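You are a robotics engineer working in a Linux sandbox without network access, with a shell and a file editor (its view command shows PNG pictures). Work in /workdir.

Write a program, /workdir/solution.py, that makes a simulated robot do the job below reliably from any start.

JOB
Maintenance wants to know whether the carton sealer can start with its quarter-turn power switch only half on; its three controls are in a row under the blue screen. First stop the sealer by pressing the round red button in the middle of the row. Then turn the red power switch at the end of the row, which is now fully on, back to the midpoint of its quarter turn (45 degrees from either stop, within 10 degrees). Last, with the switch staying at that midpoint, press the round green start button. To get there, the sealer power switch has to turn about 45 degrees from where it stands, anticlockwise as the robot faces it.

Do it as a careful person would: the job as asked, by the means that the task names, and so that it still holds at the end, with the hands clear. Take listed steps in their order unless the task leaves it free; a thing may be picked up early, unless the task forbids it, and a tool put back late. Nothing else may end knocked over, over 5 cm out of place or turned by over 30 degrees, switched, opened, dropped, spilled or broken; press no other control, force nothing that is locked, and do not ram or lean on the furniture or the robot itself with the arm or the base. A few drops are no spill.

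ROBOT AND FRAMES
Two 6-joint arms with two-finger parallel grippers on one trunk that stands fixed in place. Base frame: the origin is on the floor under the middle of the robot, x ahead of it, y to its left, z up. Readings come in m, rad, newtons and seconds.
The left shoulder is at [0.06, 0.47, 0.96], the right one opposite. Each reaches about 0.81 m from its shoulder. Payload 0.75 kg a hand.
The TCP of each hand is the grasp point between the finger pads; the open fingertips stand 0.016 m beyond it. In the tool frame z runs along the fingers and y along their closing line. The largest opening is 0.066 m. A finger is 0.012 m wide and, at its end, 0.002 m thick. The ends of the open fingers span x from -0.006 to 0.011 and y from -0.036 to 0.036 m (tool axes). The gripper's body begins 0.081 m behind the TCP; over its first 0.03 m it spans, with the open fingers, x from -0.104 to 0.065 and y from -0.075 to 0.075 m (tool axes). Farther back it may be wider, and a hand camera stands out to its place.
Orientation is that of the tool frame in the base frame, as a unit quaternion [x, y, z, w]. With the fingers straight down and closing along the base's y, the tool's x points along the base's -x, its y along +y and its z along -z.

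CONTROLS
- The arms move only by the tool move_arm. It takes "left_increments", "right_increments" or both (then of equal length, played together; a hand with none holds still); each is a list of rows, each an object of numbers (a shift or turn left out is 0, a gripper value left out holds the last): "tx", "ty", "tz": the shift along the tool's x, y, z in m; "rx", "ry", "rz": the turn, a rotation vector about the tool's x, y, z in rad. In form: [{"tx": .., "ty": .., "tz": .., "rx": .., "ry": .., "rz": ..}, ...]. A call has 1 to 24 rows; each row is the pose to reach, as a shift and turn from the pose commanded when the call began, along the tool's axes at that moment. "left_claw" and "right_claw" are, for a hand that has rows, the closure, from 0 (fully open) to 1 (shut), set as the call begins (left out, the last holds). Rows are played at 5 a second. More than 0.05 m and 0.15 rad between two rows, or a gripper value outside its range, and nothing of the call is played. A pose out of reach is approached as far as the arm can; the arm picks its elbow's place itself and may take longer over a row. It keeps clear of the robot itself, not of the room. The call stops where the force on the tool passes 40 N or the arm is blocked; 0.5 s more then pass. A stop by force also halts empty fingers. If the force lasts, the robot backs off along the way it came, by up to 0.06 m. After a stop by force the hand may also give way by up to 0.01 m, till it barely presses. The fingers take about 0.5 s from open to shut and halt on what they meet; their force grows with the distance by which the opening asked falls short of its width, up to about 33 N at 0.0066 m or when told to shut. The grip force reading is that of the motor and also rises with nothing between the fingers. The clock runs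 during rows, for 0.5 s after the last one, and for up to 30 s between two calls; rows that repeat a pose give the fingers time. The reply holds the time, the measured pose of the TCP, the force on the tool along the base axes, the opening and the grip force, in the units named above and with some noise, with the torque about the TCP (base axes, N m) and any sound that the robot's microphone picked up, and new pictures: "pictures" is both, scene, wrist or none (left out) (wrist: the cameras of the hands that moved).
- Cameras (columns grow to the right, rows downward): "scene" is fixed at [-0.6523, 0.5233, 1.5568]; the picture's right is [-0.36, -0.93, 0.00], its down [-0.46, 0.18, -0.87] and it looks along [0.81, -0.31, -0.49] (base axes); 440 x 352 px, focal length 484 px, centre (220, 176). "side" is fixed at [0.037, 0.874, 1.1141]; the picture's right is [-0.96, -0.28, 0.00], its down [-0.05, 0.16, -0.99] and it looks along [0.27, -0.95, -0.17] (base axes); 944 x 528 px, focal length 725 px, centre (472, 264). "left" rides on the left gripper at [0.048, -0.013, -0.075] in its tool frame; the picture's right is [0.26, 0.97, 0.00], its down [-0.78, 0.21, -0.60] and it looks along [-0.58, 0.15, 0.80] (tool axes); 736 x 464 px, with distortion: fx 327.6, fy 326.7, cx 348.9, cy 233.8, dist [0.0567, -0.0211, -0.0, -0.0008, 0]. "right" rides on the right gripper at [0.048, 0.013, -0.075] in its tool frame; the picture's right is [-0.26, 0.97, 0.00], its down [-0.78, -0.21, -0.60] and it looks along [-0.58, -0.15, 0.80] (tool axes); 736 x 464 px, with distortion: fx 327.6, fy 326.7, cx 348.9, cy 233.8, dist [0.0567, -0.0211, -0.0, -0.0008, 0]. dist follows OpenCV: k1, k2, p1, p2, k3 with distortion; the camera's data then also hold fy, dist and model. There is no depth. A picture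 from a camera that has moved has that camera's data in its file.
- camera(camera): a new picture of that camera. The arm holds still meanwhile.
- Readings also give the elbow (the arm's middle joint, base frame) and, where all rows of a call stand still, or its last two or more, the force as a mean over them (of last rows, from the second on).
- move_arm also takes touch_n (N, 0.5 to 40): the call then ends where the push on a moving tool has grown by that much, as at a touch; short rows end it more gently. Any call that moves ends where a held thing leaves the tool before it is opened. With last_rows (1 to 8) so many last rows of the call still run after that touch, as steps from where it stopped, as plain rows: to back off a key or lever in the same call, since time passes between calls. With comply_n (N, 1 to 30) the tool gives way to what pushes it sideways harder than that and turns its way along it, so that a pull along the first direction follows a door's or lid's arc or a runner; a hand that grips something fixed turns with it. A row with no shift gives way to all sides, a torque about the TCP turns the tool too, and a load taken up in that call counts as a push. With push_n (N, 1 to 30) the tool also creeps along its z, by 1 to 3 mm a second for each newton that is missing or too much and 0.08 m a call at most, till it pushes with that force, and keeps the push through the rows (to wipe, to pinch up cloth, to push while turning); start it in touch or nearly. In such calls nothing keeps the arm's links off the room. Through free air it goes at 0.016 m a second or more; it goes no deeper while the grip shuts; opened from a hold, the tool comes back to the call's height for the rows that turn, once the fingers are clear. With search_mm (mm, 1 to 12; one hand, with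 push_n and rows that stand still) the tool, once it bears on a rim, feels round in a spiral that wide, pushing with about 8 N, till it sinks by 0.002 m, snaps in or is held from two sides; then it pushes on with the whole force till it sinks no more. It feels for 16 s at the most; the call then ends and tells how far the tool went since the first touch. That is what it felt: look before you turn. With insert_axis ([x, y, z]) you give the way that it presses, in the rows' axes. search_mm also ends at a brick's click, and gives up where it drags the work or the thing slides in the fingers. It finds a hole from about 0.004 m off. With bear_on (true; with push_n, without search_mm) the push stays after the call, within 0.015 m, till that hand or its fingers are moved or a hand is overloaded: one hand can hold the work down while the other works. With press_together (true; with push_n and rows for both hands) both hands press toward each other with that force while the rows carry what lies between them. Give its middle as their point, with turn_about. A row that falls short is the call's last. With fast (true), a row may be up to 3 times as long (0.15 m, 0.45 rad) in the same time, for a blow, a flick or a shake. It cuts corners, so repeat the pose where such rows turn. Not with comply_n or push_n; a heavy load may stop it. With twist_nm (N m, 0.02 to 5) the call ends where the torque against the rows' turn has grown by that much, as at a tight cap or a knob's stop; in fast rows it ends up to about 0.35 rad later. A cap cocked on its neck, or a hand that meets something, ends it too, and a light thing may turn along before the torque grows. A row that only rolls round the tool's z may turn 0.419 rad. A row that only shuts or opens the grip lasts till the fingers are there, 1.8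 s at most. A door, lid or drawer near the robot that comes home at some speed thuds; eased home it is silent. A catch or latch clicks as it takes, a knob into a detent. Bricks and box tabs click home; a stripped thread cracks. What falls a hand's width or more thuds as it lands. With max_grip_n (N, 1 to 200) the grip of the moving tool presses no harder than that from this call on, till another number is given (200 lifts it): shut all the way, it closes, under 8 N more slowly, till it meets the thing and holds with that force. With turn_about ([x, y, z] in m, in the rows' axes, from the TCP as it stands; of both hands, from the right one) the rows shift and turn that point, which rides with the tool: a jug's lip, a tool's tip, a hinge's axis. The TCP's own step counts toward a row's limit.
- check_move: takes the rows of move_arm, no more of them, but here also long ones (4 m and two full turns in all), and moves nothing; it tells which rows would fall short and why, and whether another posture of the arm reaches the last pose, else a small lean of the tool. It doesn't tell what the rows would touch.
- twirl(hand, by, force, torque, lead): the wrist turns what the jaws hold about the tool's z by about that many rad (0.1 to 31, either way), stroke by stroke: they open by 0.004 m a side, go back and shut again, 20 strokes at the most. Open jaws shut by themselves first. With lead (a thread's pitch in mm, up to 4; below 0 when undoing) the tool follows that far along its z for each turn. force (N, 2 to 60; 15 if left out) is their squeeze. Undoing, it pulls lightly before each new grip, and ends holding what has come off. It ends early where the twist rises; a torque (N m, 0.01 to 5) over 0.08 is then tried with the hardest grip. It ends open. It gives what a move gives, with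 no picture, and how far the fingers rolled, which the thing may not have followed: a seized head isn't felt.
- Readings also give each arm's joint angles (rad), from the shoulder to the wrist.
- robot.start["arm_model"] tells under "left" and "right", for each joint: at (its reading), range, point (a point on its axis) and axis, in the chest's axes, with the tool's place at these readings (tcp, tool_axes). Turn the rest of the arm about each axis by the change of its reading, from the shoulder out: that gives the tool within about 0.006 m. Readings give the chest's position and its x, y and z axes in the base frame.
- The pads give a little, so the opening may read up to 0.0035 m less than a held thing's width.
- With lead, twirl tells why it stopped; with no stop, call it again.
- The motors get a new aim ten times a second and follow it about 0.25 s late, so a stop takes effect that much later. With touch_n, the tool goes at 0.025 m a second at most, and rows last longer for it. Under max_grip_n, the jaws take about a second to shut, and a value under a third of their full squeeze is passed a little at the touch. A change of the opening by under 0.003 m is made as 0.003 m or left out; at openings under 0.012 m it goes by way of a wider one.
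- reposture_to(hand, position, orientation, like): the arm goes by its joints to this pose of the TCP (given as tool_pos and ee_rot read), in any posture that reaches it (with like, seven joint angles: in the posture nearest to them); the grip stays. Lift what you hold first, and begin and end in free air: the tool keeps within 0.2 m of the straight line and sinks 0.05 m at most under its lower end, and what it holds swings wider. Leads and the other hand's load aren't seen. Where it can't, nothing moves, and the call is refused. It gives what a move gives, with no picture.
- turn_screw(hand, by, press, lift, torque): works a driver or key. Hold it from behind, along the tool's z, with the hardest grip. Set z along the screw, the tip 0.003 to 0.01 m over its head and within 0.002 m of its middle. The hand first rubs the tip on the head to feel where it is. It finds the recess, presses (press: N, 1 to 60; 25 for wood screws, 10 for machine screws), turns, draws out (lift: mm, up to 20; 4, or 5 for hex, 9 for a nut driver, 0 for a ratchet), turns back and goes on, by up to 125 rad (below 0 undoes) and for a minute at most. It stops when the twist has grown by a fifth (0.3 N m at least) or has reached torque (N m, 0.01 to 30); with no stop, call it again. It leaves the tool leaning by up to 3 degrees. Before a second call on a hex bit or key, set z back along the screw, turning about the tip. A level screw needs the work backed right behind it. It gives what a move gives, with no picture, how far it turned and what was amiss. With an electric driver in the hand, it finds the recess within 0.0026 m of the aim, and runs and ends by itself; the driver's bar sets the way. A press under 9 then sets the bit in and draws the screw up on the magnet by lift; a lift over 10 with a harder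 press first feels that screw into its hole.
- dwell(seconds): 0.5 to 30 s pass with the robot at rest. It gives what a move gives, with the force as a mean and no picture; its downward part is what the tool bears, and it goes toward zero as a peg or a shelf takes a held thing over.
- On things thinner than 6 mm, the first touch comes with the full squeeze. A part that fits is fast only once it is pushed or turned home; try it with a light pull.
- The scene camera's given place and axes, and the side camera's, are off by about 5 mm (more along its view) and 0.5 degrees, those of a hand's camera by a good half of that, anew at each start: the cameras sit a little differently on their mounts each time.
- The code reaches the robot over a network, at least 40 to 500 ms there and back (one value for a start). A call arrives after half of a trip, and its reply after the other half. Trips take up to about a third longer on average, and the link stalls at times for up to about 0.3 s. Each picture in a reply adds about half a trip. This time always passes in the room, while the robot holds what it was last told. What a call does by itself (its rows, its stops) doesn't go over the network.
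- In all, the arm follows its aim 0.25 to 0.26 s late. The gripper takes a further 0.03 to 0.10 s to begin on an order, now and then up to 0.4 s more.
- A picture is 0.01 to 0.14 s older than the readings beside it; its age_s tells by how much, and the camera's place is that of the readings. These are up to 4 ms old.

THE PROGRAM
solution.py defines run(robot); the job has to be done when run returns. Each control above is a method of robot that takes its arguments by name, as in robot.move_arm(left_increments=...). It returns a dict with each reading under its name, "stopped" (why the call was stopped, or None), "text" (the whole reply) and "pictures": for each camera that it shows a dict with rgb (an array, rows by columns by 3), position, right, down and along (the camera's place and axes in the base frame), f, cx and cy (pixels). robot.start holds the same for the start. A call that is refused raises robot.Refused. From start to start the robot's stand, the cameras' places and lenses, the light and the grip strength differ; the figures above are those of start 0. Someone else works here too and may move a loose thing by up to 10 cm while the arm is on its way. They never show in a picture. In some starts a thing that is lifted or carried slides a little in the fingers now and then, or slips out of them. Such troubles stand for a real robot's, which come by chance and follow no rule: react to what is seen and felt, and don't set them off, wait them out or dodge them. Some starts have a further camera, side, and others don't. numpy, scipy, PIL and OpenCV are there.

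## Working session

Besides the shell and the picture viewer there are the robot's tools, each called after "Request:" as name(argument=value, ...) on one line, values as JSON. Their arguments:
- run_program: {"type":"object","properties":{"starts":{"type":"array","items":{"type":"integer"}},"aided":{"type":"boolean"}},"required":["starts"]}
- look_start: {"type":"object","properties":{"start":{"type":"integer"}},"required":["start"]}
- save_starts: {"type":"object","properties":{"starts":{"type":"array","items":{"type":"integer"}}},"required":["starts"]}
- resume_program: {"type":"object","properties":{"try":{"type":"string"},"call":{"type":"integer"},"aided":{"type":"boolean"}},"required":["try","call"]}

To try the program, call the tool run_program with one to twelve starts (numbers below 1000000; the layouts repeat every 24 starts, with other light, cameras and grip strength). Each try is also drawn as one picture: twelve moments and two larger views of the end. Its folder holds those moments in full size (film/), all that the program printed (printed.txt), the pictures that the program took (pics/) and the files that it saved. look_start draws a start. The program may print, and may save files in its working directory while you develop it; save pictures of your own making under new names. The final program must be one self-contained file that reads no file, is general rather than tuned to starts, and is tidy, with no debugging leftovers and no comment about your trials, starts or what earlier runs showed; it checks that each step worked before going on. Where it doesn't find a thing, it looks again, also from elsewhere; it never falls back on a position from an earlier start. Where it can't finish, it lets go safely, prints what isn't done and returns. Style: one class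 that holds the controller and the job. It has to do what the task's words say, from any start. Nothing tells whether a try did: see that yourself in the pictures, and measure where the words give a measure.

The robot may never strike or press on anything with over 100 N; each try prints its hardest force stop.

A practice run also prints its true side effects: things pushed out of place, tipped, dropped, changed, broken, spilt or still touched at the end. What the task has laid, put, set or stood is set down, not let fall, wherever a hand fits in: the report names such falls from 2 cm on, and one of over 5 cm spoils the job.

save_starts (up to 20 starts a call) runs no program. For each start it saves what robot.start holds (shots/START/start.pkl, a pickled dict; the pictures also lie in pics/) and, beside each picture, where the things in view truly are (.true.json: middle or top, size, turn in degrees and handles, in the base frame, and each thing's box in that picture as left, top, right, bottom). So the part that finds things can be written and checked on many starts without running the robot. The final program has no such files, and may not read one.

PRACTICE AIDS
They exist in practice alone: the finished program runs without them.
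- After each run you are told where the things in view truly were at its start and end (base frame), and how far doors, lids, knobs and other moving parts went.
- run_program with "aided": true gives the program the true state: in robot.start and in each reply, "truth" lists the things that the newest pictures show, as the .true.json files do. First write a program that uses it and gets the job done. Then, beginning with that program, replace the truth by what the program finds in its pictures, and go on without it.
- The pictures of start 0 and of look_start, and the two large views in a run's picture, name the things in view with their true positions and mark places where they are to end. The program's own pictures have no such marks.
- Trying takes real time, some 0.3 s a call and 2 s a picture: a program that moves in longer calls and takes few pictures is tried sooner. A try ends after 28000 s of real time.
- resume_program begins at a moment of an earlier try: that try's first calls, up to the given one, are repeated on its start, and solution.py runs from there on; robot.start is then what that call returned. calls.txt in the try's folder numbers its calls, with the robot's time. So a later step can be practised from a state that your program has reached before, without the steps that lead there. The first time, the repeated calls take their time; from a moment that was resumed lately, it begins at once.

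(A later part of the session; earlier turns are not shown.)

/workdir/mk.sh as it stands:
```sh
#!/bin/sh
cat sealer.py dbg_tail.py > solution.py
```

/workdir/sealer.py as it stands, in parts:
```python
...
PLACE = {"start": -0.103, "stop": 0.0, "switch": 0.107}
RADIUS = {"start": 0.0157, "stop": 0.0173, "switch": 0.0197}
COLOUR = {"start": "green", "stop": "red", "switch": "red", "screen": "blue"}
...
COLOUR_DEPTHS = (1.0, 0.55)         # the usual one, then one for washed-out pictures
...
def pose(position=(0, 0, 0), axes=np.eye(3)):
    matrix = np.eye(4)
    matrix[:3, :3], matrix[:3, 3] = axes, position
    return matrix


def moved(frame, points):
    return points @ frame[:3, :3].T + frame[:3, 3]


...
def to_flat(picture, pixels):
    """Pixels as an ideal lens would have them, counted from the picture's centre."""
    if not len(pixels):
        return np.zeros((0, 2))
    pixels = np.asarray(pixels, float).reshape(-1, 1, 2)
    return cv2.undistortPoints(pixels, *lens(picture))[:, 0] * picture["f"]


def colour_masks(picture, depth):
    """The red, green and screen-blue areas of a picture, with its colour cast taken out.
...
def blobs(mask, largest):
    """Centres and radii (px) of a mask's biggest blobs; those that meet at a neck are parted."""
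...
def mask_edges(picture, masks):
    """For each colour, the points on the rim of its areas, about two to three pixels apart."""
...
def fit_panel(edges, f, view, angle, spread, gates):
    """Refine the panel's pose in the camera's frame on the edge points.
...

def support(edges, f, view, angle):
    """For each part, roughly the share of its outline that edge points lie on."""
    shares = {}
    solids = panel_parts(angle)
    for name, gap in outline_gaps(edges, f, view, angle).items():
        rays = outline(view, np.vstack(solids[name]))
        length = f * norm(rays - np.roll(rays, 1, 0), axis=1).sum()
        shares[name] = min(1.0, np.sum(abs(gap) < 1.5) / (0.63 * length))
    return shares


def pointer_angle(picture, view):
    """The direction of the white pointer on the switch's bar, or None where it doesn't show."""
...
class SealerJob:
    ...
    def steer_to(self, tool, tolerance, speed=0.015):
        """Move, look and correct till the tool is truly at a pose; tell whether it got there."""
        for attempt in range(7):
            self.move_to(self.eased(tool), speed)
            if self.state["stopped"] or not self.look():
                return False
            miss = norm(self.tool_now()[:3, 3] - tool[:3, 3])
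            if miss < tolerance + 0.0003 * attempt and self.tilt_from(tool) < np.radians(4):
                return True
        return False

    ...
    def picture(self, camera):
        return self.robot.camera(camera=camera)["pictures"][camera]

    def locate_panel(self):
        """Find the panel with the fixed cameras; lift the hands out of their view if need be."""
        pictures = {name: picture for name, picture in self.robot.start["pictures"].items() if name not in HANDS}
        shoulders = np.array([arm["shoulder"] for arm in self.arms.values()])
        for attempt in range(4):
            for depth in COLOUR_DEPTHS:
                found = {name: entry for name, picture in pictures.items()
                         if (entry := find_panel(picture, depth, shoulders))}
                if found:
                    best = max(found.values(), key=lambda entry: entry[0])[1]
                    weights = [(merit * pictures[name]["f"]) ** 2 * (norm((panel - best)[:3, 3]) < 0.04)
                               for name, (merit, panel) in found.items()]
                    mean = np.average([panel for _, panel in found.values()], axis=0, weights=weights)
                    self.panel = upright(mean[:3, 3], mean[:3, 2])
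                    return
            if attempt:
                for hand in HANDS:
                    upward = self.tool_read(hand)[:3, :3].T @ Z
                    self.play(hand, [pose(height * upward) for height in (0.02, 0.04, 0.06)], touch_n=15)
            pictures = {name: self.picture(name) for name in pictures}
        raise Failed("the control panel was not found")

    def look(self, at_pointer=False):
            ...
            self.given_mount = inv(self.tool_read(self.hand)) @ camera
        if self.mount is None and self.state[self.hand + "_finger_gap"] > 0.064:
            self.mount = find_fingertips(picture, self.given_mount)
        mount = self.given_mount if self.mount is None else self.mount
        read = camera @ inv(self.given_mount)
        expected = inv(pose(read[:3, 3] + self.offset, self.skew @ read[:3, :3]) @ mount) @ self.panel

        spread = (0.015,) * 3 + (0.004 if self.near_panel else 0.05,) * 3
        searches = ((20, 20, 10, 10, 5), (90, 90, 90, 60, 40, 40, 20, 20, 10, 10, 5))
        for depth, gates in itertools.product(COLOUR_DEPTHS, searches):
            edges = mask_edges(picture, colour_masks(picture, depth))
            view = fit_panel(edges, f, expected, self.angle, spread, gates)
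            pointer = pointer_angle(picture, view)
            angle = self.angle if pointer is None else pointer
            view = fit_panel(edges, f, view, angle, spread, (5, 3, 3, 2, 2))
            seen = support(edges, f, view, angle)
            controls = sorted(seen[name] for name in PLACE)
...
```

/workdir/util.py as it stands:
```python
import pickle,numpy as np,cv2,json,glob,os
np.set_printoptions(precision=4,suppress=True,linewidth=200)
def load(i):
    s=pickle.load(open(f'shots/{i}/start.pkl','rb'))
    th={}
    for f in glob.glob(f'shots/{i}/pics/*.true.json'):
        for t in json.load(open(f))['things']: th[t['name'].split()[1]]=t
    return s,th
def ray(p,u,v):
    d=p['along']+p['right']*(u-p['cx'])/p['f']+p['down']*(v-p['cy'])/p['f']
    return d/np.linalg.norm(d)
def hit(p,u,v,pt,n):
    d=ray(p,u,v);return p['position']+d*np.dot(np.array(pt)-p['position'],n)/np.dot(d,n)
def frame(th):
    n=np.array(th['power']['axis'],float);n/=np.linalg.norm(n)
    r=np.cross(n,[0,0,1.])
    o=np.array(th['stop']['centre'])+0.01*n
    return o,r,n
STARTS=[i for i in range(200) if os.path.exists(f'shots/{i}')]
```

View /workdir/z.png

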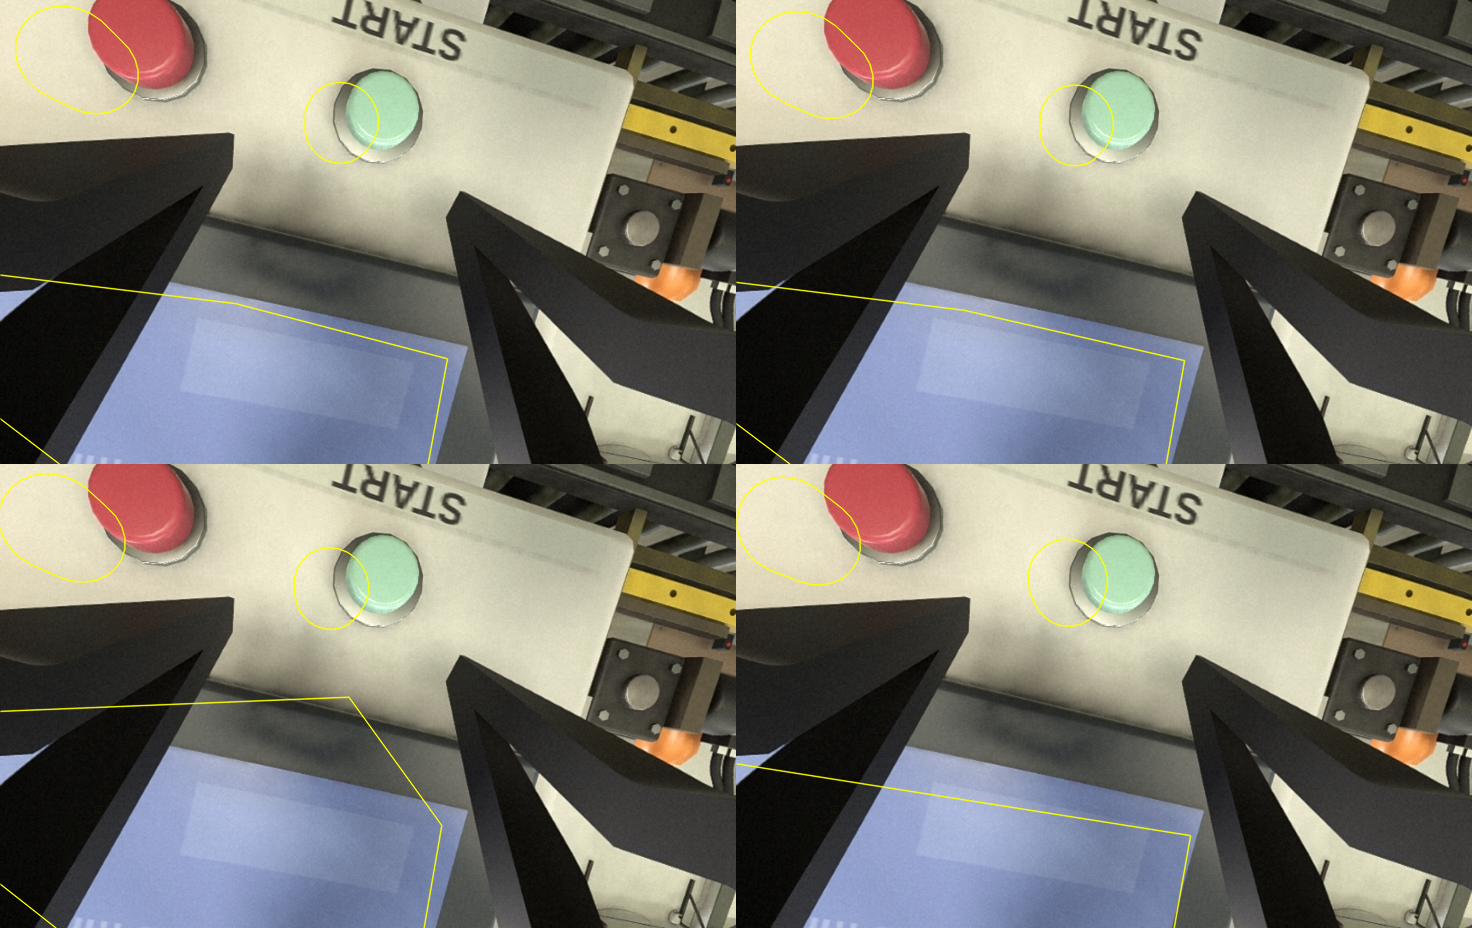

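```bash
cd /workdir && python3 - <<'E'
s=open('sealer.py').read()
s=s.replace('''def support(edges, f, view, angle):''','''def recentred(picture, masks, view):
    """Guesses at the panel's pose: `view` slid along the face till a control lies on a blob near it."""
    f, out, shifts = picture["f"], view[:3, 2], []
    for name, place in PLACE.items():
        middle = moved(view, np.array([place, 0, 0.01]))
        centres, sizes = blobs(masks[COLOUR[name]], 0.5 * f)
        for flat, size in zip(to_flat(picture, centres), sizes):
            ray = np.r_[flat / f, 1]
            shift = ray * (out @ middle) / (out @ ray) - middle
            if norm(shift) < 0.05 and size * middle[2] > 0.4 * RADIUS[name] * f:
                shifts.append(shift)
    return [pose(shift) @ view for shift in sorted(shifts, key=norm)]


def support(edges, f, view, angle):''')
old=s[s.index("        searches = ((20, 20"):s.index("        return False\n\n    # The job")]
new='''        for depth in COLOUR_DEPTHS:
            masks = colour_masks(picture, depth)
            edges = mask_edges(picture, masks)
            for guess in [expected] + recentred(picture, masks, expected):
                view = fit_panel(edges, f, guess, self.angle, spread, (30, 30, 20, 20, 10, 10, 5))
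                pointer = pointer_angle(picture, view)
                angle = self.angle if pointer is None else pointer
                view = fit_panel(edges, f, view, angle, spread, (5, 3, 3, 2, 2))
                seen = support(edges, f, view, angle)
                controls = sorted(seen[name] for name in PLACE)
                if controls[2] > 0.55 and (self.near_panel or controls[1] > 0.35 or seen["screen"] > 0.15):
                    true = self.panel @ inv(mount @ view)
                    self.offset, self.skew = true[:3, 3] - read[:3, 3], true[:3, :3] @ read[:3, :3].T
                    self.angle, self.seen = angle, dict(seen, pointer=pointer is not None)
                    return pointer is not None or not at_pointer
'''
s=s.replace(old,new)
open('sealer.py','w').write(s)
E
python3 replay.py 009_start4:70:64 009_start2:58:61:63 009_start5 009_start1 008_start0 2>&1
```

```text
009_start4
13   tip [ 1.5 15.7 76.4] off [12.   0.7 -9. ] skew [-1.2  3.5  0.1] ang 0.2 0.72 1.00 1.00 0.23 1.00 0.15s
15   tip [-4.9 16.3 64.9] off [12.7  1.2 -9.6] skew [-1.2  3.4  0.3] ang 0.2 0.86 1.00 1.00 0.23 0.00 0.14s
18   tip [ 1.5 18.7 66.7] off [12.6  1.4 -9.4] skew [-1.1  3.6  0.3] ang 0.2 0.89 1.00 1.00 0.25 0.00 0.14s
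20 N tip [ 2.4  3.4 29.4] off [13.8  2.7 -9.4] skew [-0.8  3.4  0.4] ang 0.2 0.52 1.00 0.70 0.24 0.00 0.12s
23 N tip [-1.2 -1.5 31.1] off [12.9  3.1 -9.4] skew [-0.6  3.7  0.4] ang 0.2 0.00 1.00 0.48 0.24 0.00 0.12s
41   tip [107.6  13.3  63.6] off [13.1 -0.6 -9.1] skew [-1.5  3.7  0. ] ang 0.1 0.69 1.00 1.00 0.54 1.00 0.13s
44   tip [107.9  14.3  62. ] off [13.1 -0.8 -9. ] skew [-1.5  3.7 -0. ] ang -0.1 0.56 1.00 1.00 0.50 1.00 0.14s
45   tip [108.1  14.4  62. ] off [13.1 -0.8 -9. ] skew [-1.5  3.7  0. ] ang 0.0 0.52 1.00 1.00 0.49 1.00 0.14s
47 N tip [108.4   8.3  35.5] off [13.5 -0.9 -9.1] skew [-1.6  3.8  0.6] ang 0.2 0.00 1.00 1.00 0.52 1.00 0.13s
49 N tip [107.7  -2.9  11. ] off [13.1 -0.1 -9.4] skew [-1.6  3.6  0.7] ang -0.0 0.00 0.57 0.93 0.24 1.00 0.14s
52 N tip [107.1  -3.8  10.8] off [13.3 -0.  -9.6] skew [-1.6  3.5  0.6] ang 0.2 0.00 0.71 0.79 0.23 1.00 0.14s
54 N tip [108.3  -3.7  10.5] off [13.5  0.9 -9.8] skew [-2.2  3.5  0.8] ang 15.3 0.00 0.17 0.82 0.12 1.00 0.14s
57 N tip [109.4  -3.4  10.4] off [13.8  2.1 -9.9] skew [-2.2  3.4  1.3] ang 32.5 0.00 0.16 0.94 0.06 1.00 0.14s
59 N tip [110.2  -2.8  10.2] off [14.9  3.2 -9.9] skew [-2.3  3.4  1.8] ang 46.6 0.00 0.00 0.89 0.02 1.00 0.13s
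64   tip [99.9  0.4 64. ] off [13.   3.4 -8.5] skew [-0.   5.1  0.6] ang 44.1 0.43 0.93 1.00 0.44 1.00 0.13s
70   tip [-90.3  37.5  63.9] off [11.3 -7.1 -3. ] skew [-2.4  1.7 -3.1] ang 44.1 1.00 1.00 0.00 0.42 0.00 0.17s
72   tip [-93.4  38.3  64.1] off [11.3 -6.4 -3.4] skew [-2.3  1.5 -2.9] ang 44.1 1.00 1.00 0.00 0.44 0.00 0.12s
75   tip [-93.5  38.4  64. ] off [11.3 -6.3 -3.3] skew [-2.4  1.6 -2.9] ang 44.1 1.00 1.00 0.00 0.44 0.00 0.12s
77   tip [-93.5  38.4  64. ] off [11.3 -6.3 -3.3] skew [-2.3  1.5 -2.9] ang 44.1 1.00 1.00 0.00 0.41 0.00 0.12s
009_start2
7   tip [-3.5 14.  91.5] off [ 1.3  4.3 -1.9] skew [ 0.1  1.  -1.5] ang 0.1 0.53 1.00 1.00 0.47 1.00 0.15s
10   tip [-0.2 11.1 73.6] off [ 0.8  3.9 -1.4] skew [ 0.4  1.1 -1.5] ang 0.2 0.51 1.00 1.00 0.36 1.00 0.14s
12   tip [ 2.2 12.6 68.7] off [ 0.7  3.7 -1.5] skew [ 0.4  1.  -1.6] ang 0.2 0.39 1.00 1.00 0.36 1.00 0.14s
15 N tip [ 0.9  1.6 29.8] off [-0.3  3.3 -1.5] skew [ 0.6  1.1 -1.3] ang 0.2 0.29 0.94 1.00 0.29 0.00 0.14s
31   tip [104.8   2.4  67.9] off [-1.3  3.8  0.1] skew [ 0.4  1.5 -0.7] ang 0.1 0.63 0.72 0.98 0.61 1.00 0.14s
33   tip [108.3  11.7  62.5] off [-1.2  3.3 -0.4] skew [ 0.3  1.4 -0.7] ang 0.2 0.27 0.98 1.00 0.64 1.00 0.14s
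34   tip [108.4  11.9  62.4] off [-1.2  3.2 -0.3] skew [ 0.3  1.5 -0.7] ang 0.3 0.25 1.00 1.00 0.64 1.00 0.14s
37 N tip [108.8   9.3  36.6] off [-1.8  3.2 -0.8] skew [ 0.2  1.4 -0.6] ang 0.3 0.04 0.95 1.00 0.54 1.00 0.14s
39 N tip [106.7   6.6  35.7] off [-1.4  3.6 -1.2] skew [ 0.1  1.3 -0.7] ang 0.2 0.08 0.77 1.00 0.51 1.00 0.14s
41 N tip [107.6  -5.   12.3] off [-2.2  3.6 -1.5] skew [-0.   1.3 -0.8] ang 0.5 0.00 0.22 0.90 0.38 1.00 0.13s
44 N tip [106.8  -4.7   9.9] off [-2.   3.7 -1.2] skew [-0.1  1.2 -0.7] ang 0.6 0.00 0.29 0.92 0.38 1.00 0.14s
46 N tip [107.5  -4.5   9.4] off [-2.   3.4 -1.3] skew [-0.3  1.1 -0.7] ang 0.9 0.00 0.46 0.82 0.32 1.00 0.14s
48 N tip [108.9  -4.6   8.8] off [-2.3  4.1 -1.4] skew [ 0.   1.1 -0.9] ang 17.6 0.00 0.25 0.75 0.19 1.00 0.14s
54   tip [105.8   5.   62.5] off [-2.3  4.4 -1.1] skew [ 0.5  1.6 -0.7] ang 17.2 0.03 0.06 1.00 0.69 1.00 0.13s
56   tip [103.6   6.1  61.3] off [-1.6  4.1 -1.1] skew [ 0.4  1.4 -0.8] ang 17.1 0.24 0.00 1.00 0.61 1.00 0.13s
58   tip [99.8  2.6 69.3] off [-4.1  8.9  1.4] skew [ 2.9  2.7 -2.2] ang 16.4 0.69 0.03 0.77 0.38 1.00 0.14s
61   tip [99.  10.7 59.2] off [ 1.1  4.4 -2. ] skew [ 1.  -0.4 -3.6] ang 15.9 0.08 0.08 0.95 0.43 1.00 0.13s
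63   tip [101.8   0.8  72.9] off [-5.7 10.4  2.1] skew [ 3.6  2.9 -2.8] ang 15.8 0.53 0.16 0.74 0.37 1.00 0.14s
65   tip [108.2  25.   54.1] off [-1.7  3.1 -1.3] skew [ 0.2  1.5 -0.7] ang 17.0 0.00 0.31 1.00 0.46 1.00 0.13s
68   tip [101.1  -2.   65.2] off [-2.8  5.8  0.2] skew [ 1.5  2.  -1.2] ang 16.7 0.61 0.03 0.96 0.40 1.00 0.14s
70   tip [102.5   5.6  62.6] off [-2.1  4.8 -0.5] skew [ 0.9  1.7 -1. ] ang 16.7 0.35 0.02 1.00 0.54 1.00 0.13s
72   tip [102.3   8.2  60.7] off [-0.8  3.8 -2. ] skew [ 0.1  0.8 -1.4] ang 16.8 0.16 0.00 1.00 0.43 1.00 0.13s
75 N tip [106.3  27.   37.8] off [-1.4  3.7 -1.6] skew [ 0.1  1.2 -0.9] ang 17.3 0.00 0.45 1.00 0.68 1.00 0.13s
77 N tip [105.    1.5  37. ] off [-1.6  3.5 -1.5] skew [ 0.   1.1 -1. ] ang 17.4 0.22 0.00 0.99 0.64 1.00 0.13s
79 N tip [104.1  -0.2  36.7] off [-1.4  3.7 -1.5] skew [-0.1  1.1 -0.9] ang 17.4 0.26 0.00 0.99 0.63 1.00 0.14s
82 N tip [103.9  -3.8  37.3] off [-1.   3.3 -1.7] skew [-0.2  1.  -1. ] ang 17.6 0.36 0.00 0.95 0.62 1.00 0.13s
84 N tip [105.4  -2.2  37.1] off [-1.3  3.5 -2. ] skew [-0.1  1.  -0.9] ang 17.4 0.26 0.00 0.95 0.62 1.00 0.14s
86 N tip [105.2   5.6  36.5] off [-1.3  3.6 -1.9] skew [-0.1  1.  -1. ] ang 17.5 0.26 0.35 1.00 0.63 1.00 0.14s
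89 N tip [109.5  21.2  11.2] off [-1.6  3.6 -2. ] skew [-0.1  1.1 -0.9] ang 17.4 0.00 0.22 1.00 0.60 1.00 0.13s
91 N tip [107.7  -3.4   9.8] off [-2.   3.8 -2. ] skew [-0.1  1.2 -0.9] ang 17.6 0.00 0.15 0.87 0.46 1.00 0.14s
93 N tip [108.4  -3.    9.4] off [-2.1  3.8 -1.7] skew [ 0.  1. -1.] ang 17.4 0.00 0.18 0.79 0.21 1.00 0.14s
98   tip [107.2   9.9  62.6] off [-1.6  4.  -0.9] skew [ 0.3  1.4 -0.7] ang 17.0 0.00 0.21 1.00 0.69 1.00 0.14s
101   tip [104.1   7.1  63.7] off [-1.6  4.2 -1. ] skew [ 0.3  1.4 -0.8] ang 17.0 0.00 0.16 1.00 0.69 1.00 0.13s
103   tip [102.4   4.3  64.9] off [-1.6  4.2 -1.1] skew [ 0.2  1.3 -0.8] ang 17.1 0.00 0.04 1.00 0.69 1.00 0.13s
105   tip [101.6   2.6  64.9] off [-1.3  3.7 -1.4] skew [ 0.   1.2 -0.9] ang 17.1 0.00 0.00 1.00 0.69 1.00 0.18s
108   tip [103.7   4.   64.8] off [-1.5  4.  -1.5] skew [ 0.1  1.2 -0.8] ang 17.1 0.00 0.00 1.00 0.69 1.00 0.14s
110   tip [102.1   7.   63.9] off [-1.6  4.1 -1. ] skew [ 0.2  1.3 -0.9] ang 17.0 0.00 0.16 1.00 0.70 1.00 0.14s
112   tip [102.6  12.3  62.9] off [-1.5  4.2 -1.2] skew [ 0.4  1.4 -0.8] ang 17.1 0.00 0.23 1.00 0.69 1.00 0.14s
115 N tip [107.3  31.   35.7] off [-1.5  3.7 -1.3] skew [ 0.4  1.5 -0.7] ang 17.1 0.00 0.72 1.00 0.68 1.00 0.14s
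117 N tip [105.8   2.7  36.9] off [-1.5  4.  -1.3] skew [ 0.2  1.3 -0.9] ang 17.0 0.16 0.06 1.00 0.63 1.00 0.14s
119 N tip [107.5  -1.2  10.2] off [-2.   4.1 -1.6] skew [ 0.   1.3 -0.9] ang 17.3 0.00 0.23 0.92 0.48 1.00 0.14s
122 N tip [107.9  -1.6   9.6] off [-1.7  3.9 -1.8] skew [ 0.  1. -1.] ang 17.8 0.00 0.15 0.81 0.20 1.00 0.14s
124 N tip [108.5  -1.5   9.5] off [-2.3  3.9 -1.6] skew [ 0.2  1.1 -1. ] ang 33.6 0.00 0.24 0.83 0.11 1.00 0.13s
126 N tip [108.8  -1.2   9.8] off [-2.3  4.2 -2.1] skew [ 0.1  1.3 -1.1] ang 43.6 0.00 0.04 0.78 0.06 1.00 0.13s
131   tip [100.8   6.3  62.1] off [-2.   4.1 -1.7] skew [ 0.3  1.4 -0.7] ang 41.4 0.00 0.57 1.00 0.30 1.00 0.13s
136   tip [-102.8  -14.6   77.8] off [-1.8  6.3  1.9] skew [ 2.3  3.1 -0.9] ang 41.4 0.83 0.80 0.00 0.25 0.00 0.11s
138   tip [-103.9   12.4   63.4] off [ 2.3  4.3 -1.4] skew [ 0.8  1.4 -2.4] ang 41.4 0.84 1.00 0.00 0.27 0.00 0.12s
140   tip [-106.2   20.    65.4] off [ 2.2  4.4 -1.5] skew [ 0.8  1.4 -2.5] ang 41.4 0.86 1.00 0.00 0.26 0.00 0.12s
142   tip [-102.8   16.7   70.9] off [-0.   5.2  1.3] skew [ 2.1  2.8 -1.3] ang 41.4 0.88 1.00 0.00 0.27 0.00 0.12s
145   tip [-102.1   22.    67.5] off [ 2.5  4.6 -1.6] skew [ 0.8  1.3 -2.5] ang 41.4 0.85 1.00 0.00 0.35 0.00 0.12s
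147   tip [-103.4   17.7   70.3] off [0.2 5.  0.9] skew [ 2.   2.6 -1.3] ang 41.4 0.93 1.00 0.00 0.28 0.00 0.12s
149   tip [-101.5   16.5   66.3] off [ 2.2  4.4 -1.5] skew [ 0.8  1.3 -2.4] ang 41.4 0.78 1.00 0.00 0.32 0.00 0.12s
152 N tip [-104.2    1.    30.3] off [ 0.5  3.4 -1.2] skew [ 1.2  1.6 -1.9] ang 41.4 0.68 0.94 0.00 0.22 0.00 0.14s
167   tip [105.7  -9.2  69.9] off [-2.1  3.7  0.2] skew [ 0.4  1.6 -0.8] ang 41.2 0.62 0.53 0.91 0.59 1.00 0.13s
169   tip [107.1   2.   63.9] off [-1.9  3.5  0.4] skew [ 0.5  1.8 -0.7] ang 40.9 0.59 0.93 0.92 0.62 1.00 0.14s
171   tip [106.6  14.8  60.4] off [-1.5  3.6 -0.5] skew [ 0.4  1.4 -0.8] ang 41.2 0.25 0.98 0.96 0.64 1.00 0.13s
174   tip [106.2  24.4  97.7] off [-1.2  3.2 -1.4] skew [-0.3  0.8 -0.7] ang 41.4 0.51 1.00 1.00 0.87 1.00 0.14s
009_start5
12   tip [-2.8 15.9 84.6] off [ 4.1  3.6 -0.4] skew [-0.   2.2  0.4] ang 0.1 0.91 1.00 1.00 0.26 1.00 0.15s
14   tip [-5.4 11.4 71.5] off [ 4.4  3.5 -0.2] skew [0.1 2.4 0.5] ang 0.1 0.81 1.00 1.00 0.29 0.00 0.14s
16   tip [-0.5 14.8 69.8] off [ 4.6  3.8 -0.2] skew [0.1 2.3 0.5] ang -0.3 0.87 1.00 1.00 0.28 1.00 0.14s
19 N tip [ 0.7 -0.5 31.2] off [ 4.2  3.1 -0.3] skew [0.  2.2 0.6] ang -0.3 0.69 0.74 0.80 0.30 0.00 0.13s
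39   tip [106.9  10.   64.5] off [4.5 0.2 1.6] skew [-0.3  3.   0.7] ang 0.2 0.37 1.00 1.00 0.52 1.00 0.14s
42   tip [108.8  12.7  63.6] off [4.5 0.3 1.7] skew [-0.3  3.1  0.6] ang 0.2 0.40 1.00 1.00 0.51 1.00 0.14s
43   tip [108.8  12.8  63.6] off [4.3 0.3 1.9] skew [-0.3  3.2  0.6] ang 0.2 0.41 1.00 1.00 0.50 1.00 0.14s
45 N tip [104.6   7.3  36.9] off [4.  0.6 1. ] skew [-0.4  2.8  0.6] ang 0.0 0.19 0.93 1.00 0.54 1.00 0.14s
47 N tip [107.1  -4.4  11.6] off [3.7 0.4 0.4] skew [-0.6  2.3  0.5] ang 0.1 0.00 0.50 0.89 0.23 1.00 0.14s
50 N tip [107.5  -4.8  11.2] off [3.8 0.3 0.4] skew [-0.6  2.2  0.7] ang 1.4 0.00 0.61 0.85 0.21 1.00 0.14s
52 N tip [108.8  -4.7  11.1] off [4.1 1.  0.3] skew [-0.7  2.1  0.7] ang 17.6 0.00 0.00 0.80 0.11 1.00 0.14s
57   tip [103.9   1.   64.6] off [4.6 1.  0.6] skew [-0.3  2.4  0.7] ang 17.4 0.00 0.00 1.00 0.64 1.00 0.13s
59   tip [ 98.2 -11.4  65.4] off [4.4 1.3 0.6] skew [-0.4  2.4  0.8] ang 17.4 0.00 0.26 0.97 0.61 1.00 0.13s
62   tip [101.9  15.5  62.5] off [4.2 1.1 1.3] skew [-0.3  2.9  0.7] ang 17.1 0.00 0.25 1.00 0.66 1.00 0.13s
64 N tip [104.2  25.9  36.8] off [4.4 1.4 0.9] skew [-0.4  2.9  0.5] ang 17.3 0.11 0.54 0.99 0.63 1.00 0.14s
66 N tip [105.    6.6  36.7] off [4.  1.2 0.7] skew [-0.4  2.6  0.6] ang 17.1 0.00 0.19 1.00 0.55 1.00 0.14s
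68 N tip [108.5  -2.8  12.3] off [4.  1.  0.1] skew [-0.7  2.3  0.5] ang 17.0 0.08 0.12 0.90 0.29 1.00 0.14s
71 N tip [108.4  -3.4  11.6] off [4.3 1.3 0.2] skew [-0.7  2.   0.5] ang 18.3 0.00 0.00 0.80 0.11 1.00 0.13s
73 N tip [109.3  -2.9  11.9] off [4.2 1.8 0.2] skew [-0.9  2.1  0.8] ang 33.8 0.00 0.11 0.76 0.06 1.00 0.14s
76 N tip [109.9  -2.4  12.1] off [4.1 2.2 0.4] skew [-1.1  2.1  0.8] ang 43.2 0.00 0.07 0.78 0.03 1.00 0.13s
81   tip [100.8   2.   64.5] off [4.8 1.6 0.7] skew [-0.1  2.6  1. ] ang 42.5 0.00 0.64 1.00 0.48 1.00 0.14s
85   tip [-106.7    3.4   74. ] off [1.5 4.7 2.4] skew [0.1 4.1 1.1] ang 42.5 0.91 1.00 0.00 0.44 0.00 0.12s
88   tip [-104.8   10.7   70.1] off [1.8 5.2 2.1] skew [0.1 4.  1. ] ang 42.5 0.84 1.00 0.00 0.40 0.00 0.12s
90 N tip [-105.3    9.4   29.8] off [1.7 5.1 0.3] skew [0.2 3.7 1. ] ang 42.5 0.88 0.74 0.00 0.44 0.00 0.12s
92 N tip [-102.1    0.3   29.2] off [1.7 4.7 0.6] skew [0.2 3.7 1.1] ang 42.5 0.84 0.88 0.00 0.42 0.00 0.13s
109   tip [107.9   8.7  62.2] off [4.4 1.  1.2] skew [-0.3  2.9  0.5] ang 42.7 0.37 1.00 0.97 0.53 1.00 0.13s
111   tip [107.8   6.4  62.8] off [4.3 0.7 1.2] skew [-0.3  2.9  0.5] ang 42.5 0.33 1.00 0.96 0.53 1.00 0.14s
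114   tip [108.    8.2  62.7] off [4.  0.5 1.4] skew [-0.3  3.2  0.5] ang 42.5 0.33 1.00 0.98 0.51 1.00 0.14s
116   tip [107.8   9.1  62.5] off [4.  0.7 1.5] skew [-0.3  3.1  0.5] ang 42.5 0.25 1.00 1.00 0.52 1.00 0.14s
118   tip [107.3  17.4  61.5] off [4.4 0.4 1.8] skew [-0.4  3.3  0.5] ang 42.7 0.25 1.00 0.99 0.53 1.00 0.14s
120   tip [106.4  32.6  97.7] off [5.5 0.6 2.8] skew [-0.1  3.5  0.6] ang 42.7 0.84 1.00 1.00 0.61 1.00 0.14s
009_start1
10   tip [ 4.8 25.9 83.5] off [ 2.4 -4.2  3.7] skew [-0.7  0.6 -0.2] ang 0.3 0.94 1.00 1.00 0.17 1.00 0.15s
12   tip [-1.8 19.2 68.6] off [ 2.5 -3.5  2.6] skew [-0.4  0.4 -0.4] ang 0.3 0.75 1.00 1.00 0.22 0.00 0.14s
14 N tip [-2.7 -0.4 29.1] off [ 2.2 -3.2  2.5] skew [-0.2  0.4 -0.3] ang 0.3 0.59 1.00 0.60 0.25 0.00 0.12s
17 N tip [-0.5 -0.2 29.5] off [ 2.5 -3.1  2.5] skew [-0.   0.5 -0.4] ang 0.3 0.12 1.00 0.67 0.24 0.00 0.12s
34   tip [104.1  15.6  63.2] off [ 2.9 -3.8  3.6] skew [-0.6  0.6 -0.1] ang -0.1 0.84 1.00 1.00 0.45 1.00 0.13s
36   tip [107.6  14.7  61.7] off [ 2.7 -3.8  2.9] skew [-0.6  0.5 -0.2] ang -0.2 0.75 1.00 1.00 0.42 1.00 0.13s
37   tip [107.7  14.7  61.6] off [ 2.8 -3.8  2.9] skew [-0.6  0.4 -0.1] ang -0.3 0.75 1.00 1.00 0.42 1.00 0.14s
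39 N tip [108.5   6.7  36.9] off [ 3.3 -3.9  2.6] skew [-0.6  0.4  0.3] ang -0.0 0.01 1.00 0.99 0.44 1.00 0.14s
42 N tip [109.4  -2.3  11.5] off [ 2.6 -3.4  2.4] skew [-0.7  0.2  0.4] ang 0.0 0.00 0.69 0.93 0.28 1.00 0.14s
44 N tip [107.2  -2.8  10.9] off [ 2.6 -3.8  2.4] skew [-0.5  0.2  0.6] ang 0.5 0.00 1.00 0.84 0.17 1.00 0.14s
46 N tip [108.   -2.8  10.7] off [ 2.3 -3.4  2.4] skew [-0.6  0.2  0.5] ang 16.0 0.00 0.17 0.82 0.13 1.00 0.14s
49 N tip [108.8  -2.7  10.5] off [ 2.1 -2.9  2.3] skew [-0.6  0.3  0.8] ang 31.8 0.00 0.19 0.97 0.08 1.00 0.14s
51 N tip [109.4  -2.2  10.2] off [ 2.4 -2.7  2.2] skew [-0.9  0.1  0.9] ang 45.9 0.00 0.07 0.96 0.03 1.00 0.13s
56   tip [100.8   1.9  65.2] off [ 1.5 -3.2  3.4] skew [-0.2  1.2 -0.1] ang 45.3 0.16 0.84 1.00 0.16 1.00 0.13s
63   tip [-101.5   35.2   60.3] off [ 2.4 -4.3  7.6] skew [-0.5  2.2 -0.7] ang 45.3 1.00 1.00 0.00 0.18 0.00 0.12s
66   tip [-106.4   33.2   60.3] off [ 2.6 -3.2  7.5] skew [-0.4  1.8 -0.7] ang 45.3 1.00 1.00 0.00 0.19 0.00 0.12s
68   tip [-104.3   29.6   61.5] off [ 2.4 -2.8  5.1] skew [-0.5  0.6 -0.9] ang 45.3 1.00 1.00 0.00 0.37 0.00 0.12s
70 N tip [-98.2   2.   28.8] off [ 1.4 -3.   3.7] skew [-0.3  0.9 -0.7] ang 45.3 1.00 0.60 0.00 0.26 0.00 0.13s
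72 N tip [-102.5   -2.9   29.3] off [ 1.5 -3.1  3.6] skew [-0.3  0.9 -0.6] ang 45.3 1.00 0.46 0.00 0.14 0.00 0.13s
75 N tip [-102.3   -0.3   30.1] off [ 1.2 -3.2  3.8] skew [-0.3  1.  -0.7] ang 45.3 1.00 0.51 0.00 0.19 0.00 0.13s
92   tip [109.7  14.   63. ] off [ 2.5 -3.7  3.2] skew [-0.7  0.7 -0.4] ang 45.5 0.82 1.00 1.00 0.42 1.00 0.14s
94   tip [107.2  14.   61. ] off [ 2.8 -3.6  3.1] skew [-0.6  0.7 -0.3] ang 45.3 0.78 1.00 1.00 0.40 1.00 0.14s
97   tip [102.2  26.   98.6] off [ 3.3 -4.1  3.4] skew [-0.6  0.6 -0.1] ang 45.7 1.00 1.00 1.00 0.53 1.00 0.13s
008_start0
13   tip [13.2 26.2 94.4] off [ -6.4 -11.9   6.5] skew [ 0.7 -4.8  0.2] ang 7.2 0.05 0.08 0.87 0.37 1.00 0.21s
15   tip [-5.7 14.5 70.6] off [-7.4 -3.6 18. ] skew [ 6.3 -2.7 -4. ] ang -0.7 0.52 1.00 1.00 0.27 1.00 0.16s
18   tip [ 0.1 14.1 69.7] off [-7.7 -3.3 17.6] skew [ 6.4 -2.7 -4. ] ang -0.1 0.69 1.00 1.00 0.28 1.00 0.17s
20 N tip [ 0.7 -1.6 32.1] off [-7.6 -4.9 17.7] skew [ 6.4 -2.7 -4.1] ang -0.1 0.23 1.00 0.85 0.29 0.00 0.13s
37   tip [100.2  15.5  64.5] off [-8.2 -1.4 19.2] skew [ 6.3 -2.  -2.9] ang 0.0 0.67 1.00 1.00 0.56 1.00 0.14s
39   tip [106.   12.5  62.1] off [-7.3 -1.  17.7] skew [ 6.3 -2.5 -2.8] ang 0.0 0.44 1.00 1.00 0.61 1.00 0.14s
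40   tip [106.1  12.6  62.1] off [-7.2 -1.1 17.8] skew [ 6.3 -2.4 -2.7] ang 0.0 0.44 1.00 1.00 0.62 1.00 0.13s
42 N tip [108.8   7.4  38.4] off [-8.  -1.6 17.3] skew [ 6.2 -2.8 -2.7] ang 0.0 0.00 0.91 1.00 0.52 1.00 0.14s
45 N tip [106.9  -3.9  12. ] off [-8.2 -1.5 16.5] skew [ 6.1 -3.2 -2.9] ang -0.1 0.00 0.52 0.95 0.31 1.00 0.14s
47 N tip [107.2  -3.8  11.7] off [-8.1 -1.3 16.6] skew [ 6.2 -3.4 -3. ] ang 0.0 0.00 0.70 0.82 0.28 1.00 0.15s
49 N tip [108.6  -3.7  11.8] off [-9.2 -3.  16.9] skew [ 6.4 -3.5 -2.8] ang 16.4 0.00 0.23 0.85 0.13 1.00 0.14s
52 N tip [109.6  -3.3  11.8] off [-9.7 -4.2 17. ] skew [ 6.3 -3.8 -2.7] ang 32.4 0.00 0.18 0.88 0.08 1.00 0.15s
56   tip [105.8   1.3  65.1] off [-9.2 -4.1 17.8] skew [ 5.6 -3.9 -3.3] ang 33.5 0.21 0.64 1.00 0.22 1.00 0.13s
61   tip [97.2  3.3 64. ] off [-9.3 -3.9 17.7] skew [ 5.6 -3.9 -3.4] ang 33.4 0.35 0.74 1.00 0.21 1.00 0.13s
64   tip [96.4 12.2 62.2] off [-8.8 -3.6 17.7] skew [ 5.6 -4.  -3.2] ang 33.5 0.32 0.59 1.00 0.20 1.00 0.13s
66 N tip [100.8  14.6  38.6] off [-9.2 -3.6 16.9] skew [ 5.6 -4.1 -3. ] ang 33.6 0.29 0.03 1.00 0.17 1.00 0.14s
68 N tip [103.7   5.9  37.3] off [-9.  -4.2 17. ] skew [ 5.7 -4.2 -3. ] ang 33.4 0.27 0.37 1.00 0.13 1.00 0.13s
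70 N tip [108.7  -3.3  11.3] off [-8.5 -4.1 16.6] skew [ 5.7 -4.7 -3. ] ang 33.4 0.00 0.24 0.93 0.10 1.00 0.13s
73 N tip [109.5  -3.2  10.5] off [-8.9 -4.2 16.7] skew [ 5.4 -4.6 -2.6] ang 32.8 0.00 0.24 0.95 0.06 1.00 0.14s
77   tip [103.2   1.2  65.8] off [-9.3 -4.  17.6] skew [ 5.6 -4.  -3.4] ang 33.3 0.24 0.70 1.00 0.20 1.00 0.13s
82   tip [97.3  2.4 64.1] off [-9.4 -4.  17.8] skew [ 5.6 -3.8 -3.4] ang 33.1 0.29 0.69 1.00 0.20 1.00 0.13s
84   tip [96.6 12.6 62.8] off [-9.1 -3.5 17.7] skew [ 5.7 -4.  -3.2] ang 32.9 0.29 0.58 1.00 0.20 1.00 0.14s
87 N tip [100.4  16.4  37.2] off [-9.2 -3.5 17.1] skew [ 5.8 -4.  -3. ] ang 33.1 0.42 0.01 1.00 0.18 1.00 0.14s
89 N tip [103.5   5.1  36.4] off [-9.1 -3.8 16.9] skew [ 5.6 -4.3 -3.4] ang 32.8 0.39 0.42 0.99 0.16 1.00 0.14s
91 N tip [108.8  -2.7  12. ] off [-8.9 -4.  16.7] skew [ 5.6 -4.7 -3.4] ang 33.1 0.00 0.09 0.89 0.09 1.00 0.13s
94 N tip [107.7 -11.4  10.7] off [-8.3 -4.1 16.4] skew [ 5.6 -4.9 -3.4] ang 33.2 0.00 0.27 0.89 0.10 1.00 0.13s
96 N tip [107.2  -4.9   9.9] off [-7.7 -3.4 16.6] skew [ 5.6 -5.1 -3.4] ang 33.0 0.00 0.09 0.94 0.12 1.00 0.13s
98 N tip [109.   -2.   10.9] off [-7.8 -3.6 16.4] skew [ 5.8 -5.1 -3.5] ang 33.0 0.00 0.15 0.93 0.12 1.00 0.13s
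100 N tip [108.4  -2.2  11.2] off [-8.  -3.7 16.4] skew [ 5.5 -5.1 -3.1] ang 32.7 0.00 0.14 0.95 0.08 1.00 0.13s
103 N tip [108.8  -1.6  11.2] off [-8.7 -5.2 16.4] skew [ 5.3 -5.1 -2.8] ang 45.5 0.00 0.04 0.85 0.02 1.00 0.13s
107   tip [102.   11.7  67.1] off [-10.3  -4.   18.1] skew [ 5.1 -4.3 -3.5] ang 45.7 0.15 0.91 1.00 0.49 1.00 0.13s
112   tip [-101.7   16.1   65.8] off [-6.8 -4.1 19.9] skew [ 6.1 -1.2 -5. ] ang 45.7 0.85 1.00 0.00 0.32 0.00 0.12s
114   tip [-105.4   21.4   66.3] off [-6.5 -2.7 18.2] skew [ 6.2 -1.9 -5.2] ang 45.7 1.00 1.00 0.00 0.26 0.00 0.12s
116   tip [-106.5   17.6   70.7] off [-6.5 -3.2 19.5] skew [ 6.2 -1.2 -4.9] ang 45.7 1.00 1.00 0.00 0.31 0.00 0.12s
119   tip [-101.3   18.8   68. ] off [-6.9 -3.5 19.2] skew [ 6.2 -1.5 -5. ] ang 45.7 0.91 1.00 0.00 0.28 0.00 0.11s
121 N tip [-100.2    0.1   33.6] off [-7.5 -5.8 18. ] skew [ 6.1 -1.4 -5.1] ang 45.7 0.91 1.00 0.00 0.27 0.00 0.13s
123 N tip [-102.    -0.4   30.3] off [-7.6 -6.  18.1] skew [ 6.  -1.5 -5.1] ang 45.7 1.00 1.00 0.00 0.26 0.00 0.13s
139   tip [98.7 16.2 66. ] off [-9.2 -1.1 19.8] skew [ 6.4 -1.8 -3.2] ang 45.8 0.90 1.00 1.00 0.58 1.00 0.18s
141   tip [106.2  12.6  60.8] off [-7.8 -1.  17.7] skew [ 6.4 -2.5 -2.7] ang 45.7 0.42 1.00 1.00 0.60 1.00 0.13s
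143   tip [110.4  21.3  96.1] off [-6.9 -0.2 18.1] skew [ 6.1 -2.4 -2.8] ang 45.5 0.93 1.00 1.00 0.62 1.00 0.13s
```

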